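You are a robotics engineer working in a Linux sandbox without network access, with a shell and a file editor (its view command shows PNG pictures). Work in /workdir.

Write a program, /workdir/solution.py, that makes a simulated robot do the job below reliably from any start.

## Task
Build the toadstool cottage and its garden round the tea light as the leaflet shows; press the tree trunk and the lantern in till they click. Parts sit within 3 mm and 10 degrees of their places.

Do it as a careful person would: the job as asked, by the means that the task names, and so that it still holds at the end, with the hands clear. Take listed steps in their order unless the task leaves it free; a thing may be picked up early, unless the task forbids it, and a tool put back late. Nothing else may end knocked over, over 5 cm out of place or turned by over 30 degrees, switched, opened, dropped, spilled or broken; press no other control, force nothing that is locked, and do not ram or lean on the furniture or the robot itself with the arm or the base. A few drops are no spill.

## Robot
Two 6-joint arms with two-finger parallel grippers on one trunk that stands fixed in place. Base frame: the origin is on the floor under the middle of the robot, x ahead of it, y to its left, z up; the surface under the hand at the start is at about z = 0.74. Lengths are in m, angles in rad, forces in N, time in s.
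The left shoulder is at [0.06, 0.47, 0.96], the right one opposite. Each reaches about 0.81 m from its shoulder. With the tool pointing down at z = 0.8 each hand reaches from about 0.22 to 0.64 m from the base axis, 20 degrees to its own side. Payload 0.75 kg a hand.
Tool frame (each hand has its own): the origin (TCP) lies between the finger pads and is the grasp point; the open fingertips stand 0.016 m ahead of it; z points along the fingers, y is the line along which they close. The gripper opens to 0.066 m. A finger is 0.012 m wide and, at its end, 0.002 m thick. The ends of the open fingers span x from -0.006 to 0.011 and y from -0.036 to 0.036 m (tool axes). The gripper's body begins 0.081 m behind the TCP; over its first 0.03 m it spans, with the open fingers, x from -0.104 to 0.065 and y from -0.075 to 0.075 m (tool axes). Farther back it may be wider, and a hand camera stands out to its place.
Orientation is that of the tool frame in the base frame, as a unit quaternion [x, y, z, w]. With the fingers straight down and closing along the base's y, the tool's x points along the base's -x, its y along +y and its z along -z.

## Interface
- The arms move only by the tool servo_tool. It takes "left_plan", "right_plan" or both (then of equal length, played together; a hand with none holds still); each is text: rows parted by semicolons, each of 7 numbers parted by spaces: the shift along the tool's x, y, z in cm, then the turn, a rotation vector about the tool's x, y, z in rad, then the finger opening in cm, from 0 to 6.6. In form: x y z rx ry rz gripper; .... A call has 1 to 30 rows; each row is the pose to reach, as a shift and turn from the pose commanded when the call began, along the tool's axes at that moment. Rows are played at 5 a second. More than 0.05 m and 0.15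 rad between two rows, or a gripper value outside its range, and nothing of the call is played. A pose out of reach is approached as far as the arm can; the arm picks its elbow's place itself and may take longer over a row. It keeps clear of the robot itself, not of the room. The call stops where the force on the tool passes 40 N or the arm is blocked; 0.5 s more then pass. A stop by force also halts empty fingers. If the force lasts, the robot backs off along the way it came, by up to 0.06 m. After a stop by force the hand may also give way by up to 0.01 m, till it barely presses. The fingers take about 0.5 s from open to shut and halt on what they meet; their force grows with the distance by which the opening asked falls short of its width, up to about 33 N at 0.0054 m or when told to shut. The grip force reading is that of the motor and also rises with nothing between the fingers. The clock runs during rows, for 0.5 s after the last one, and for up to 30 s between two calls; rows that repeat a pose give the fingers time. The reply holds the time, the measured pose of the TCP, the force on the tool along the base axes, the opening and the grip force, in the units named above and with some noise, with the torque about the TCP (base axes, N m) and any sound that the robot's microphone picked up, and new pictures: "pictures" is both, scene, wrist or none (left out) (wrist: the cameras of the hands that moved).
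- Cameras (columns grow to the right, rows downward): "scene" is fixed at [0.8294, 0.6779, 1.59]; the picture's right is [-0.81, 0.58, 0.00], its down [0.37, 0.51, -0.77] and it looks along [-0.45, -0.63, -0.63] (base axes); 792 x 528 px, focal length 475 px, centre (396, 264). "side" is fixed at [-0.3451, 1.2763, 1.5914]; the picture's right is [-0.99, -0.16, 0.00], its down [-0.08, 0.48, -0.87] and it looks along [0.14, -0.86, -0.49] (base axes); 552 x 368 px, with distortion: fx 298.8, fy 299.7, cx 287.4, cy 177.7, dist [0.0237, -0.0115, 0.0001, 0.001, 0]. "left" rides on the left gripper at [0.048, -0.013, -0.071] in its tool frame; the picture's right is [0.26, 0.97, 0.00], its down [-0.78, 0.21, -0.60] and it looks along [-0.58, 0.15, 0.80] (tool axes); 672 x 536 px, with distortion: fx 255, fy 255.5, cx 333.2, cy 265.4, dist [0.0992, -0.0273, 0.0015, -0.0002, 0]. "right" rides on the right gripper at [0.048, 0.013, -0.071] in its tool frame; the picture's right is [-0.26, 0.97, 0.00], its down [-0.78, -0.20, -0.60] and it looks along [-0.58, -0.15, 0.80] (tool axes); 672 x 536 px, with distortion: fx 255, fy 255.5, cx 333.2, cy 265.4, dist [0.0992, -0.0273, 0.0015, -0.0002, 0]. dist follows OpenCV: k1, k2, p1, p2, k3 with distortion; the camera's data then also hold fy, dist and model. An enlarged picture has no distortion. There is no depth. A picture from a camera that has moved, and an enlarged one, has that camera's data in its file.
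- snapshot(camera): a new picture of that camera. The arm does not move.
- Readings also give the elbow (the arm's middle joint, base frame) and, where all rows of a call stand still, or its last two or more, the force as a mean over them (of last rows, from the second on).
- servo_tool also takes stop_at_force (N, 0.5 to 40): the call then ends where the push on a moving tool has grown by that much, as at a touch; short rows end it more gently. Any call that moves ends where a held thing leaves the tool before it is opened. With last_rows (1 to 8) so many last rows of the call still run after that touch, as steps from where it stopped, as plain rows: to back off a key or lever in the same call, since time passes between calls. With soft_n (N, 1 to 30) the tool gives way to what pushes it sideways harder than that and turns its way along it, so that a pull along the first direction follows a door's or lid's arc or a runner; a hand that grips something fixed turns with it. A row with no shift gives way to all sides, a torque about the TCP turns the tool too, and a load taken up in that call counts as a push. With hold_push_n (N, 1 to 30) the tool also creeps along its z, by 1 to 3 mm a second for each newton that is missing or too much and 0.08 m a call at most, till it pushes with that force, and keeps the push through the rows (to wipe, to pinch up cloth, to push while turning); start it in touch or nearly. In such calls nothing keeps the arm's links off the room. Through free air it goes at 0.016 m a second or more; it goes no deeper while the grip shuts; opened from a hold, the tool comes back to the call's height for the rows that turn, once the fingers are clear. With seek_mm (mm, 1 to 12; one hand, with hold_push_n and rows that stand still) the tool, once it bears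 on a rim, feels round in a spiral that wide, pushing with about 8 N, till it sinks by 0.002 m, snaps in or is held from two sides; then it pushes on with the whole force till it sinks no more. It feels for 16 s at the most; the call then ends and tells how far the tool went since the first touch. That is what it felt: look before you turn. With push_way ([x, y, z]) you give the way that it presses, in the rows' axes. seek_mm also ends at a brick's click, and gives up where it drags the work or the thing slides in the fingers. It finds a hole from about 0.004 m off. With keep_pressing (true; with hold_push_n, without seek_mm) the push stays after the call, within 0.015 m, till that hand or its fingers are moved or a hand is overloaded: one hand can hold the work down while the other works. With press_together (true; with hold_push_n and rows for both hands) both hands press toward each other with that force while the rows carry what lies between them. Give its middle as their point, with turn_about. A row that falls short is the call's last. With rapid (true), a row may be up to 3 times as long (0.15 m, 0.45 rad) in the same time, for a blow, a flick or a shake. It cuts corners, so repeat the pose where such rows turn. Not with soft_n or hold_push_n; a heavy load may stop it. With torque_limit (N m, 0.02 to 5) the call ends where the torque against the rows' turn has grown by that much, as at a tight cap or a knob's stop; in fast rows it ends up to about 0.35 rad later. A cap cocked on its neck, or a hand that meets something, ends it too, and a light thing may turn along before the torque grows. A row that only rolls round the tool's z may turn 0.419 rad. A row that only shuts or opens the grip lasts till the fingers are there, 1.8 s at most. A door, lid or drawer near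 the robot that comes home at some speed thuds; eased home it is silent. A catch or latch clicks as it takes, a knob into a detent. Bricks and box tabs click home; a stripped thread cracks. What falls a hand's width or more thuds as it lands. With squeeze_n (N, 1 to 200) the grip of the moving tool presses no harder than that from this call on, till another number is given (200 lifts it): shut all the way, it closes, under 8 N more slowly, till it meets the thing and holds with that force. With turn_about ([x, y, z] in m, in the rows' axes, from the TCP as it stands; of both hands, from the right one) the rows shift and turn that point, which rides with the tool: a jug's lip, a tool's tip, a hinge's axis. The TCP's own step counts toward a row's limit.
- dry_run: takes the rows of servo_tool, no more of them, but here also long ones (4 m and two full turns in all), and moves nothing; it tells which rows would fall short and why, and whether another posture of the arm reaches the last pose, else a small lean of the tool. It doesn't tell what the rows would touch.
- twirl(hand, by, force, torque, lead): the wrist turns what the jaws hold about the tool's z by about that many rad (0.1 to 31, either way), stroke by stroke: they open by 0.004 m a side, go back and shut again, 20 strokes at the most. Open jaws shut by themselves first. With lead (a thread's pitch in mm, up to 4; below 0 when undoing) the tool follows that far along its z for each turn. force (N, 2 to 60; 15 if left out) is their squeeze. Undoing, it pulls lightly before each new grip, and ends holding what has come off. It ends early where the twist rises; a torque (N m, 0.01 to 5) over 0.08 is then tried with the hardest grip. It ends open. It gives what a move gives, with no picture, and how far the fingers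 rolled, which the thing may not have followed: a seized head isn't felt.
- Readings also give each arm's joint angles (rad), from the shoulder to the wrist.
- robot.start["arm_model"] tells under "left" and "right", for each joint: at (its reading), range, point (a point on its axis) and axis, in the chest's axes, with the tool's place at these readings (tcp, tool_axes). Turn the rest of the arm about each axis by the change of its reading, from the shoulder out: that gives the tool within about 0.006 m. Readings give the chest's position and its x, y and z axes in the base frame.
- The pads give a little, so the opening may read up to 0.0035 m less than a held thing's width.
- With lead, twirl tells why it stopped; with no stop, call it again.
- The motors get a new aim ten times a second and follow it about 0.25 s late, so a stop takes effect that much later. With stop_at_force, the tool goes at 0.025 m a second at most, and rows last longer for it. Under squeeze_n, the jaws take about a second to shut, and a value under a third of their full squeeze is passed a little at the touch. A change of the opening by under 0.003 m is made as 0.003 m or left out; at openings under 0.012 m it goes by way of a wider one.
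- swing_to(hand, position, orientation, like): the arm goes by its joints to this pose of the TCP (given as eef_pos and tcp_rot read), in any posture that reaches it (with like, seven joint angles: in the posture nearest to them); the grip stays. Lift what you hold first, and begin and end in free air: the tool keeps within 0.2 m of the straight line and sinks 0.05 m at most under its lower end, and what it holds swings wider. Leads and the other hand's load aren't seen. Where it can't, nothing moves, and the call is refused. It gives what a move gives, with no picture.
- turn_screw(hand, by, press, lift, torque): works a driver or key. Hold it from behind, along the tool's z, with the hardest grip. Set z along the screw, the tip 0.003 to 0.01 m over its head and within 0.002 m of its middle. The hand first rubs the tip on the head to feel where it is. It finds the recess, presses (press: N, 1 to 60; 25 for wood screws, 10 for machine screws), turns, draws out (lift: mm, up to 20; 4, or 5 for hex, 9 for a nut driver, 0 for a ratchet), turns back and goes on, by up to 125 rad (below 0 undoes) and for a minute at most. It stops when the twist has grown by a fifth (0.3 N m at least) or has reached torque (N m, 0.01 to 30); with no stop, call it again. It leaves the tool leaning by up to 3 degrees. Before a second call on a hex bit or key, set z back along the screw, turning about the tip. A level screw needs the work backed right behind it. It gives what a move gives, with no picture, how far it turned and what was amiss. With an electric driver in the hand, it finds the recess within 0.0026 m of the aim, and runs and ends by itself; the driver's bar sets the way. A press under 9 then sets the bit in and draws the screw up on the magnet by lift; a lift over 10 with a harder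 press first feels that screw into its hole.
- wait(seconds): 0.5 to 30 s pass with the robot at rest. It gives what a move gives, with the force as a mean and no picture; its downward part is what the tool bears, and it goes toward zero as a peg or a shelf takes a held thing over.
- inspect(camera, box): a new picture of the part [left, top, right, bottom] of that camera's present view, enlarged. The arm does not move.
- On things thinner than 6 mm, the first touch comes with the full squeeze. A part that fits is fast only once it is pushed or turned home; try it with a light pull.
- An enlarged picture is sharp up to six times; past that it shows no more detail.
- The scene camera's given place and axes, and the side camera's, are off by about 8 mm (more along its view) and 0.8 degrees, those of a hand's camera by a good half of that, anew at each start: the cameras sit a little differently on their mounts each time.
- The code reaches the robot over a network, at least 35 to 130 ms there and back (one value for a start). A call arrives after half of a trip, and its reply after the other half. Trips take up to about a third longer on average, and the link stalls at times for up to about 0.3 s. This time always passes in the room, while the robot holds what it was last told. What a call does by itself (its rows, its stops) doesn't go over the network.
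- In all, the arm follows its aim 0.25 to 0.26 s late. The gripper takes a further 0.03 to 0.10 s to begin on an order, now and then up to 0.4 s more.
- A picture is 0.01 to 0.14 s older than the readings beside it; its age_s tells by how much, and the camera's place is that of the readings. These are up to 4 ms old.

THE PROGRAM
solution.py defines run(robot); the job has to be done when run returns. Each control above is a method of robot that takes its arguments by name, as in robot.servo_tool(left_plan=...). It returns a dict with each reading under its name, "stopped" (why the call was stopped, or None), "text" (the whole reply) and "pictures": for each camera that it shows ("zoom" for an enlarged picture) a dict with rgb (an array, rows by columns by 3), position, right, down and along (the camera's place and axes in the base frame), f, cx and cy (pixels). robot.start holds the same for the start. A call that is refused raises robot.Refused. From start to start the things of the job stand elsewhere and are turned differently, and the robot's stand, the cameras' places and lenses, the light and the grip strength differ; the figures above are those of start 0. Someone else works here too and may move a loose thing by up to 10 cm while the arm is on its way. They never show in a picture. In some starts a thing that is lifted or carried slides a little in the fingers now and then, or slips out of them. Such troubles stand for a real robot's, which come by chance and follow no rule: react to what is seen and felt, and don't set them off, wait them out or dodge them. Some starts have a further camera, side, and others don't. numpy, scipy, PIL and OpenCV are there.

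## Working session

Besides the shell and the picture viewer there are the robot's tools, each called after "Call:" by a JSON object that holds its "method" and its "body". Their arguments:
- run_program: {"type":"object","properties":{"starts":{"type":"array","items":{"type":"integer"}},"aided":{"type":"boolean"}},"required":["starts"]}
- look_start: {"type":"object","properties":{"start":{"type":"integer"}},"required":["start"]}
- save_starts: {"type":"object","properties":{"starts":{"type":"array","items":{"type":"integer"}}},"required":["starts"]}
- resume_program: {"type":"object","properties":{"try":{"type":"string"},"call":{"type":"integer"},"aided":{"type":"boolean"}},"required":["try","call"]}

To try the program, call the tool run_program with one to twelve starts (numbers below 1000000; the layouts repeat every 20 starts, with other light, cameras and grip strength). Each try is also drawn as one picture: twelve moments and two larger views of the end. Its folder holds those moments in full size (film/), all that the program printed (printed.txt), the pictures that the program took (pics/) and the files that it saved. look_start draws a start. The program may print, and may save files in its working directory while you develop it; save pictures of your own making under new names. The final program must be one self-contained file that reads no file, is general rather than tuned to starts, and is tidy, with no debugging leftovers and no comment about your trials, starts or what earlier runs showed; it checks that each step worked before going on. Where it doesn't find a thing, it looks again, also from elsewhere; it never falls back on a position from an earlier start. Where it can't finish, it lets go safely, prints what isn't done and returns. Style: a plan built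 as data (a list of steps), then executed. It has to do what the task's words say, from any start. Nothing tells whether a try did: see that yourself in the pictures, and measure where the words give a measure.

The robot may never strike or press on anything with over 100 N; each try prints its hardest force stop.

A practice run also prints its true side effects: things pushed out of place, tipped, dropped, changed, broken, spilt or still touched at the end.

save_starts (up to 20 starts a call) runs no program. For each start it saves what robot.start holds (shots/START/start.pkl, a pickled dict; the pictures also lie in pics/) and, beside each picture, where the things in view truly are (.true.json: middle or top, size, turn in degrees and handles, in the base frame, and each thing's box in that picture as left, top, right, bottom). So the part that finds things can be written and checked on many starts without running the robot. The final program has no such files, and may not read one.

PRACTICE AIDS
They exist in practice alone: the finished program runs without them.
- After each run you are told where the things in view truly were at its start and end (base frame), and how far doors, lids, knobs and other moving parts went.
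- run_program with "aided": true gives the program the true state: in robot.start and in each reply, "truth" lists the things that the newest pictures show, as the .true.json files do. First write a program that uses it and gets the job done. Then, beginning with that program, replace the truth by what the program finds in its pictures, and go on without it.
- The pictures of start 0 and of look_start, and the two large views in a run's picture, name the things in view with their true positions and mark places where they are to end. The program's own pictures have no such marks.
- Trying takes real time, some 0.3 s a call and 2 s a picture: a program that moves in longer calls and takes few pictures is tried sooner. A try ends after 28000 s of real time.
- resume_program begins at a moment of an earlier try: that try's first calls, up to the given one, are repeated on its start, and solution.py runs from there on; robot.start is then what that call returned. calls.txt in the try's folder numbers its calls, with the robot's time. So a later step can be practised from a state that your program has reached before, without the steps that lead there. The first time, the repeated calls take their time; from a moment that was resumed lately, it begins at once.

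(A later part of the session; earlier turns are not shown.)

Call:
{"method": "run_program", "body": {"starts": [1,2,4,5,6,8,12,15]}}

```text
start 1: the program ran to its end; ended at 85 s after 28 calls; force stops 0; side effects: none; picture: runs/012_start1/film.png
truly, at the start (base frame, m): electric tea light middle [0.338, -0.346, 0.764], turned 101.0 degrees; cottage wall middle [0.439, 0.088, 0.774], turned -46.0 degrees; brown door panel middle [0.315, -0.272, 0.767], turned -131.0 degrees; blue window panel middle [0.612, 0.102, 0.747], turned 93.0 degrees; blue window panel middle [0.272, 0.038, 0.759], turned 113.0 degrees; red toadstool roof middle [0.45, -0.285, 0.774], turned -78.0 degrees; white roof spot middle [0.335, 0.202, 0.759], turned 109.0 degrees; white roof spot middle [0.311, 0.246, 0.75], turned -59.0 degrees; white roof spot middle [0.338, 0.074, 0.759], turned 131.0 degrees; white roof spot middle [0.387, -0.007, 0.759], turned 114.0 degrees; large tree tier middle [0.47, 0.224, 0.757], turned 100.0 degrees; medium tree tier middle [0.477, -0.45, 0.753], turned 117.0 degrees; small tree tier middle [0.45, 0.155, 0.761], turned -90.0 degrees; white fence middle [0.545, -0.265, 0.771], turned -90.0 degrees; white fence middle [0.545, -0.34, 0.771], turned -90.0 degrees; tree trunk middle [0.545, -0.4, 0.788], turned -90.0 degrees
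truly, at the end (base frame, m): electric tea light middle [0.338, -0.346, 0.764], turned 101.0 degrees; cottage wall middle [0.439, 0.088, 0.774], turned -46.0 degrees; brown door panel middle [0.315, -0.272, 0.767], turned -131.0 degrees; blue window panel middle [0.612, 0.102, 0.747], turned 93.0 degrees; blue window panel middle [0.272, 0.038, 0.759], turned 113.0 degrees; red toadstool roof middle [0.45, -0.285, 0.774], turned -78.0 degrees; white roof spot middle [0.335, 0.202, 0.759], turned 109.0 degrees; white roof spot middle [0.311, 0.246, 0.75], turned -59.0 degrees; white roof spot middle [0.338, 0.074, 0.759], turned 131.0 degrees; white roof spot middle [0.387, -0.007, 0.759], turned 114.0 degrees; large tree tier middle [0.47, 0.224, 0.757], turned 100.0 degrees; medium tree tier middle [0.477, -0.45, 0.753], turned 117.0 degrees; small tree tier middle [0.45, 0.155, 0.761], turned -90.0 degrees; white fence middle [0.545, -0.265, 0.771], turned -90.0 degrees; white fence middle [0.545, -0.34, 0.771], turned -90.0 degrees; tree trunk middle [0.545, -0.4, 0.788], turned -90.0 degrees
84.7

start 2: the program ran to its end; ended at 84 s after 28 calls; force stops 0; side effects: none; picture: runs/012_start2/film.png
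truly, at the start (base frame, m): electric tea light middle [0.484, 0.337, 0.764], turned -1.0 degrees; cottage wall middle [0.381, 0.283, 0.774], turned 148.0 degrees; brown door panel middle [0.5, -0.311, 0.767], turned 88.0 degrees; blue window panel middle [0.536, 0.206, 0.759], turned -168.0 degrees; blue window panel middle [0.431, -0.172, 0.759], turned -132.0 degrees; red toadstool roof middle [0.435, -0.076, 0.774], turned 21.0 degrees; white roof spot middle [0.506, 0.267, 0.759], turned -141.0 degrees; white roof spot middle [0.592, 0.161, 0.759], turned -101.0 degrees; white roof spot middle [0.62, 0.328, 0.759], turned -179.0 degrees; white roof spot middle [0.417, 0.02, 0.759], turned -107.0 degrees; large tree tier middle [0.404, 0.2, 0.757], turned 85.0 degrees; medium tree tier middle [0.443, -0.348, 0.754], turned 179.0 degrees; small tree tier middle [0.55, 0.255, 0.761], turned -90.0 degrees; white fence middle [0.645, -0.165, 0.771], turned -90.0 degrees; white fence middle [0.645, -0.24, 0.771], turned -90.0 degrees; tree trunk middle [0.645, -0.3, 0.788], turned -90.0 degrees
truly, at the end (base frame, m): electric tea light middle [0.484, 0.337, 0.764], turned -1.0 degrees; cottage wall middle [0.381, 0.283, 0.774], turned 148.0 degrees; brown door panel middle [0.5, -0.311, 0.767], turned 88.0 degrees; blue window panel middle [0.536, 0.206, 0.759], turned -168.0 degrees; blue window panel middle [0.431, -0.172, 0.759], turned -132.0 degrees; red toadstool roof middle [0.435, -0.076, 0.774], turned 21.0 degrees; white roof spot middle [0.506, 0.267, 0.759], turned -141.0 degrees; white roof spot middle [0.592, 0.161, 0.759], turned -101.0 degrees; white roof spot middle [0.62, 0.328, 0.759], turned -179.0 degrees; white roof spot middle [0.417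, 0.02, 0.759], turned -107.0 degrees; large tree tier middle [0.404, 0.2, 0.757], turned 85.0 degrees; medium tree tier middle [0.443, -0.348, 0.754], turned 179.0 degrees; small tree tier middle [0.55, 0.255, 0.761], turned -90.0 degrees; white fence middle [0.645, -0.165, 0.771], turned -90.0 degrees; white fence middle [0.645, -0.24, 0.771], turned -90.0 degrees; tree trunk middle [0.645, -0.3, 0.788], turned -90.0 degrees
84.2

start 4: the program ran to its end; ended at 85 s after 28 calls; force stops 0; side effects: none; picture: runs/012_start4/film.png
truly, at the start (base frame, m): electric tea light middle [0.344, 0.141, 0.764], turned 42.0 degrees; cottage wall middle [0.656, 0.362, 0.771], turned -18.0 degrees; brown door panel middle [0.35, 0.336, 0.767], turned 55.0 degrees; blue window panel middle [0.316, 0.202, 0.759], turned 149.0 degrees; blue window panel middle [0.395, 0.018, 0.759], turned 164.0 degrees; red toadstool roof middle [0.436, -0.287, 0.774], turned 85.0 degrees; white roof spot middle [0.42, 0.264, 0.759], turned -147.0 degrees; white roof spot middle [0.631, 0.115, 0.759], turned 146.0 degrees; white roof spot middle [0.313, 0.29, 0.75], turned -34.0 degrees; white roof spot middle [0.64, 0.183, 0.75], turned 59.0 degrees; large tree tier middle [0.408, 0.187, 0.757], turned 8.0 degrees; medium tree tier middle [0.342, 0.008, 0.756], turned 51.0 degrees; small tree tier middle [0.5, 0.305, 0.761], turned -90.0 degrees; white fence middle [0.595, -0.115, 0.771], turned -90.0 degrees; white fence middle [0.595, -0.19, 0.771], turned -90.0 degrees; tree trunk middle [0.595, -0.25, 0.788], turned -90.0 degrees
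truly, at the end (base frame, m): electric tea light middle [0.344, 0.141, 0.764], turned 42.0 degrees; cottage wall middle [0.656, 0.362, 0.771], turned -18.0 degrees; brown door panel middle [0.35, 0.336, 0.767], turned 55.0 degrees; blue window panel middle [0.316, 0.202, 0.759], turned 149.0 degrees; blue window panel middle [0.395, 0.018, 0.759], turned 164.0 degrees; red toadstool roof middle [0.436, -0.287, 0.774], turned 85.0 degrees; white roof spot middle [0.42, 0.264, 0.759], turned -147.0 degrees; white roof spot middle [0.631, 0.115, 0.759], turned 146.0 degrees; white roof spot middle [0.313, 0.29, 0.75], turned -34.0 degrees; white roof spot middle [0.64, 0.183, 0.75], turned 59.0 degrees; large tree tier middle [0.408, 0.187, 0.757], turned 8.0 degrees; medium tree tier middle [0.342, 0.008, 0.756], turned 51.0 degrees; small tree tier middle [0.5, 0.305, 0.761], turned -90.0 degrees; white fence middle [0.595, -0.115, 0.771], turned -90.0 degrees; white fence middle [0.595, -0.19, 0.771], turned -90.0 degrees; tree trunk middle [0.595, -0.25, 0.788], turned -90.0 degrees
84.8

start 5: the program ran to its end; ended at 84 s after 28 calls; force stops 0; side effects: none; picture: runs/012_start5/film.png
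truly, at the start (base frame, m): electric tea light middle [0.627, -0.114, 0.764], turned -10.0 degrees; cottage wall middle [0.356, 0.03, 0.774], turned 25.0 degrees; brown door panel middle [0.335, 0.158, 0.767], turned 88.0 degrees; blue window panel middle [0.563, 0.33, 0.759], turned -171.0 degrees; blue window panel middle [0.303, -0.123, 0.755], turned -3.0 degrees; red toadstool roof middle [0.481, -0.188, 0.774], turned -3.0 degrees; white roof spot middle [0.633, 0.091, 0.759], turned 129.0 degrees; white roof spot middle [0.32, 0.303, 0.759], turned -170.0 degrees; white roof spot middle [0.629, 0.136, 0.759], turned 82.0 degrees; white roof spot middle [0.424, 0.015, 0.759], turned 111.0 degrees; large tree tier middle [0.472, 0.313, 0.757], turned 40.0 degrees; medium tree tier middle [0.358, -0.166, 0.756], turned -15.0 degrees; small tree tier middle [0.5, 0.255, 0.761], turned -90.0 degrees; white fence middle [0.595, -0.165, 0.771], turned -90.0 degrees; white fence middle [0.595, -0.24, 0.771], turned -90.0 degrees; tree trunk middle [0.595, -0.3, 0.788], turned -90.0 degrees
truly, at the end (base frame, m): electric tea light middle [0.627, -0.114, 0.764], turned -10.0 degrees; cottage wall middle [0.356, 0.03, 0.774], turned 25.0 degrees; brown door panel middle [0.335, 0.158, 0.767], turned 88.0 degrees; blue window panel middle [0.563, 0.33, 0.759], turned -171.0 degrees; blue window panel middle [0.303, -0.123, 0.755], turned -3.0 degrees; red toadstool roof middle [0.481, -0.188, 0.774], turned -3.0 degrees; white roof spot middle [0.633, 0.091, 0.759], turned 129.0 degrees; white roof spot middle [0.32, 0.303, 0.759], turned -170.0 degrees; white roof spot middle [0.629, 0.136, 0.759], turned 82.0 degrees; white roof spot middle [0.424, 0.015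, 0.759], turned 111.0 degrees; large tree tier middle [0.472, 0.313, 0.757], turned 40.0 degrees; medium tree tier middle [0.358, -0.166, 0.756], turned -15.0 degrees; small tree tier middle [0.5, 0.255, 0.761], turned -90.0 degrees; white fence middle [0.595, -0.165, 0.771], turned -90.0 degrees; white fence middle [0.595, -0.24, 0.771], turned -90.0 degrees; tree trunk middle [0.595, -0.3, 0.788], turned -90.0 degrees
83.9

start 6: the program ran to its end; ended at 84 s after 28 calls; force stops 0; side effects: none; picture: runs/012_start6/film.png
truly, at the start (base frame, m): electric tea light middle [0.303, 0.262, 0.76], turned 97.0 degrees; cottage wall middle [0.332, 0.009, 0.774], turned 100.0 degrees; brown door panel middle [0.633, -0.183, 0.767], turned -75.0 degrees; blue window panel middle [0.441, 0.135, 0.759], turned 145.0 degrees; blue window panel middle [0.423, -0.331, 0.759], turned -46.0 degrees; red toadstool roof middle [0.5, -0.185, 0.774], turned -78.0 degrees; white roof spot middle [0.348, 0.285, 0.759], turned 98.0 degrees; white roof spot middle [0.508, 0.338, 0.759], turned -18.0 degrees; white roof spot middle [0.644, -0.095, 0.75], turned 95.0 degrees; white roof spot middle [0.425, 0.074, 0.759], turned -118.0 degrees; large tree tier middle [0.434, 0.308, 0.757], turned 44.0 degrees; medium tree tier middle [0.341, -0.171, 0.756], turned 7.0 degrees; small tree tier middle [0.5, 0.255, 0.761], turned -90.0 degrees; white fence middle [0.595, -0.165, 0.771], turned -90.0 degrees; white fence middle [0.595, -0.24, 0.771], turned -90.0 degrees; tree trunk middle [0.595, -0.3, 0.788], turned -90.0 degrees
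truly, at the end (base frame, m): electric tea light middle [0.303, 0.262, 0.76], turned 97.0 degrees; cottage wall middle [0.332, 0.009, 0.774], turned 100.0 degrees; brown door panel middle [0.633, -0.183, 0.767], turned -75.0 degrees; blue window panel middle [0.441, 0.135, 0.759], turned 145.0 degrees; blue window panel middle [0.423, -0.331, 0.759], turned -46.0 degrees; red toadstool roof middle [0.5, -0.185, 0.774], turned -78.0 degrees; white roof spot middle [0.348, 0.285, 0.759], turned 98.0 degrees; white roof spot middle [0.508, 0.338, 0.759], turned -18.0 degrees; white roof spot middle [0.644, -0.095, 0.75], turned 95.0 degrees; white roof spot middle [0.425, 0.074, 0.759], turned -118.0 degrees; large tree tier middle [0.434, 0.308, 0.757], turned 44.0 degrees; medium tree tier middle [0.341, -0.171, 0.756], turned 7.0 degrees; small tree tier middle [0.5, 0.255, 0.761], turned -90.0 degrees; white fence middle [0.595, -0.165, 0.771], turned -90.0 degrees; white fence middle [0.595, -0.24, 0.771], turned -90.0 degrees; tree trunk middle [0.595, -0.3, 0.788], turned -90.0 degrees
83.6

start 8: the program ran to its end; ended at 85 s after 28 calls; force stops 0; side effects: none; picture: runs/012_start8/film.png
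truly, at the start (base frame, m): electric tea light middle [0.384, -0.14, 0.764], turned 39.0 degrees; cottage wall middle [0.455, 0.165, 0.774], turned -82.0 degrees; brown door panel middle [0.379, 0.243, 0.767], turned -165.0 degrees; blue window panel middle [0.309, 0.225, 0.759], turned 67.0 degrees; blue window panel middle [0.338, 0.166, 0.759], turned 176.0 degrees; red toadstool roof middle [0.35, -0.227, 0.774], turned -101.0 degrees; white roof spot middle [0.6, 0.202, 0.75], turned 163.0 degrees; white roof spot middle [0.443, 0.331, 0.759], turned 176.0 degrees; white roof spot middle [0.578, 0.116, 0.759], turned 141.0 degrees; white roof spot middle [0.587, 0.274, 0.75], turned -147.0 degrees; large tree tier middle [0.268, 0.089, 0.757], turned -105.0 degrees; medium tree tier middle [0.6, -0.29, 0.752], turned 152.0 degrees; small tree tier middle [0.45, 0.255, 0.761], turned -90.0 degrees; white fence middle [0.545, -0.165, 0.771], turned -90.0 degrees; white fence middle [0.545, -0.24, 0.771], turned -90.0 degrees; tree trunk middle [0.545, -0.3, 0.788], turned -90.0 degrees
truly, at the end (base frame, m): electric tea light middle [0.384, -0.14, 0.764], turned 39.0 degrees; cottage wall middle [0.455, 0.165, 0.774], turned -82.0 degrees; brown door panel middle [0.379, 0.243, 0.767], turned -165.0 degrees; blue window panel middle [0.309, 0.225, 0.759], turned 67.0 degrees; blue window panel middle [0.338, 0.166, 0.759], turned 176.0 degrees; red toadstool roof middle [0.35, -0.227, 0.774], turned -101.0 degrees; white roof spot middle [0.6, 0.202, 0.75], turned 163.0 degrees; white roof spot middle [0.443, 0.331, 0.759], turned 176.0 degrees; white roof spot middle [0.578, 0.116, 0.759], turned 141.0 degrees; white roof spot middle [0.587, 0.274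, 0.75], turned -147.0 degrees; large tree tier middle [0.268, 0.089, 0.757], turned -105.0 degrees; medium tree tier middle [0.6, -0.29, 0.752], turned 152.0 degrees; small tree tier middle [0.45, 0.255, 0.761], turned -90.0 degrees; white fence middle [0.545, -0.165, 0.771], turned -90.0 degrees; white fence middle [0.545, -0.24, 0.771], turned -90.0 degrees; tree trunk middle [0.545, -0.3, 0.788], turned -90.0 degrees
85.2

start 12: the program ran to its end; ended at 83 s after 28 calls; force stops 0; side effects: none; picture: runs/012_start12/film.png
truly, at the start (base frame, m): electric tea light middle [0.304, 0.234, 0.761], turned -51.0 degrees; cottage wall middle [0.641, 0.341, 0.77], turned 31.0 degrees; brown door panel middle [0.38, -0.199, 0.767], turned 99.0 degrees; blue window panel middle [0.382, 0.194, 0.759], turned 40.0 degrees; blue window panel middle [0.42, -0.321, 0.759], turned 109.0 degrees; red toadstool roof middle [0.488, -0.164, 0.774], turned -102.0 degrees; white roof spot middle [0.621, 0.135, 0.759], turned -179.0 degrees; white roof spot middle [0.441, 0.099, 0.759], turned 3.0 degrees; white roof spot middle [0.576, 0.153, 0.761], turned 27.0 degrees; white roof spot middle [0.542, 0.343, 0.75], turned 71.0 degrees; large tree tier middle [0.401, 0.309, 0.757], turned -27.0 degrees; medium tree tier middle [0.417, -0.051, 0.756], turned -136.0 degrees; small tree tier middle [0.5, 0.255, 0.761], turned -90.0 degrees; white fence middle [0.595, -0.165, 0.771], turned -90.0 degrees; white fence middle [0.595, -0.24, 0.771], turned -90.0 degrees; tree trunk middle [0.595, -0.3, 0.788], turned -90.0 degrees
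truly, at the end (base frame, m): electric tea light middle [0.304, 0.234, 0.761], turned -51.0 degrees; cottage wall middle [0.641, 0.341, 0.77], turned 31.0 degrees; brown door panel middle [0.38, -0.199, 0.767], turned 99.0 degrees; blue window panel middle [0.382, 0.194, 0.759], turned 40.0 degrees; blue window panel middle [0.42, -0.321, 0.759], turned 109.0 degrees; red toadstool roof middle [0.488, -0.164, 0.774], turned -102.0 degrees; white roof spot middle [0.621, 0.135, 0.759], turned -179.0 degrees; white roof spot middle [0.441, 0.099, 0.759], turned 3.0 degrees; white roof spot middle [0.576, 0.153, 0.761], turned 27.0 degrees; white roof spot middle [0.542, 0.343, 0.75], turned 71.0 degrees; large tree tier middle [0.401, 0.309, 0.757], turned -27.0 degrees; medium tree tier middle [0.417, -0.051, 0.756], turned -136.0 degrees; small tree tier middle [0.5, 0.255, 0.761], turned -90.0 degrees; white fence middle [0.595, -0.165, 0.771], turned -90.0 degrees; white fence middle [0.595, -0.24, 0.771], turned -90.0 degrees; tree trunk middle [0.595, -0.3, 0.788], turned -90.0 degrees
82.8

start 15: the program ran to its end; ended at 83 s after 28 calls; force stops 0; side effects: none; picture: runs/012_start15/film.png
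truly, at the start (base frame, m): electric tea light middle [0.305, -0.164, 0.761], turned 13.0 degrees; cottage wall middle [0.658, 0.27, 0.77], turned 12.0 degrees; brown door panel middle [0.427, 0.272, 0.767], turned -3.0 degrees; blue window panel middle [0.535, -0.131, 0.759], turned -76.0 degrees; blue window panel middle [0.484, 0.198, 0.759], turned 15.0 degrees; red toadstool roof middle [0.516, -0.213, 0.774], turned 172.0 degrees; white roof spot middle [0.45, 0.304, 0.759], turned 81.0 degrees; white roof spot middle [0.329, 0.149, 0.759], turned -156.0 degrees; white roof spot middle [0.541, 0.198, 0.759], turned -172.0 degrees; white roof spot middle [0.644, -0.105, 0.75], turned 141.0 degrees; large tree tier middle [0.536, 0.351, 0.754], turned 133.0 degrees; medium tree tier middle [0.4, 0.052, 0.756], turned 129.0 degrees; small tree tier middle [0.5, 0.255, 0.761], turned -90.0 degrees; white fence middle [0.595, -0.165, 0.771], turned -90.0 degrees; white fence middle [0.595, -0.24, 0.771], turned -90.0 degrees; tree trunk middle [0.595, -0.3, 0.788], turned -90.0 degrees
truly, at the end (base frame, m): electric tea light middle [0.305, -0.164, 0.761], turned 13.0 degrees; cottage wall middle [0.658, 0.27, 0.77], turned 12.0 degrees; brown door panel middle [0.427, 0.272, 0.767], turned -3.0 degrees; blue window panel middle [0.535, -0.131, 0.759], turned -76.0 degrees; blue window panel middle [0.484, 0.198, 0.759], turned 15.0 degrees; red toadstool roof middle [0.516, -0.213, 0.774], turned 172.0 degrees; white roof spot middle [0.45, 0.304, 0.759], turned 81.0 degrees; white roof spot middle [0.329, 0.149, 0.759], turned -156.0 degrees; white roof spot middle [0.541, 0.198, 0.759], turned -172.0 degrees; white roof spot middle [0.644, -0.105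, 0.75], turned 141.0 degrees; large tree tier middle [0.536, 0.351, 0.754], turned 133.0 degrees; medium tree tier middle [0.4, 0.052, 0.756], turned 129.0 degrees; small tree tier middle [0.5, 0.255, 0.761], turned -90.0 degrees; white fence middle [0.595, -0.165, 0.771], turned -90.0 degrees; white fence middle [0.595, -0.24, 0.771], turned -90.0 degrees; tree trunk middle [0.595, -0.3, 0.788], turned -90.0 degrees
83.1
```

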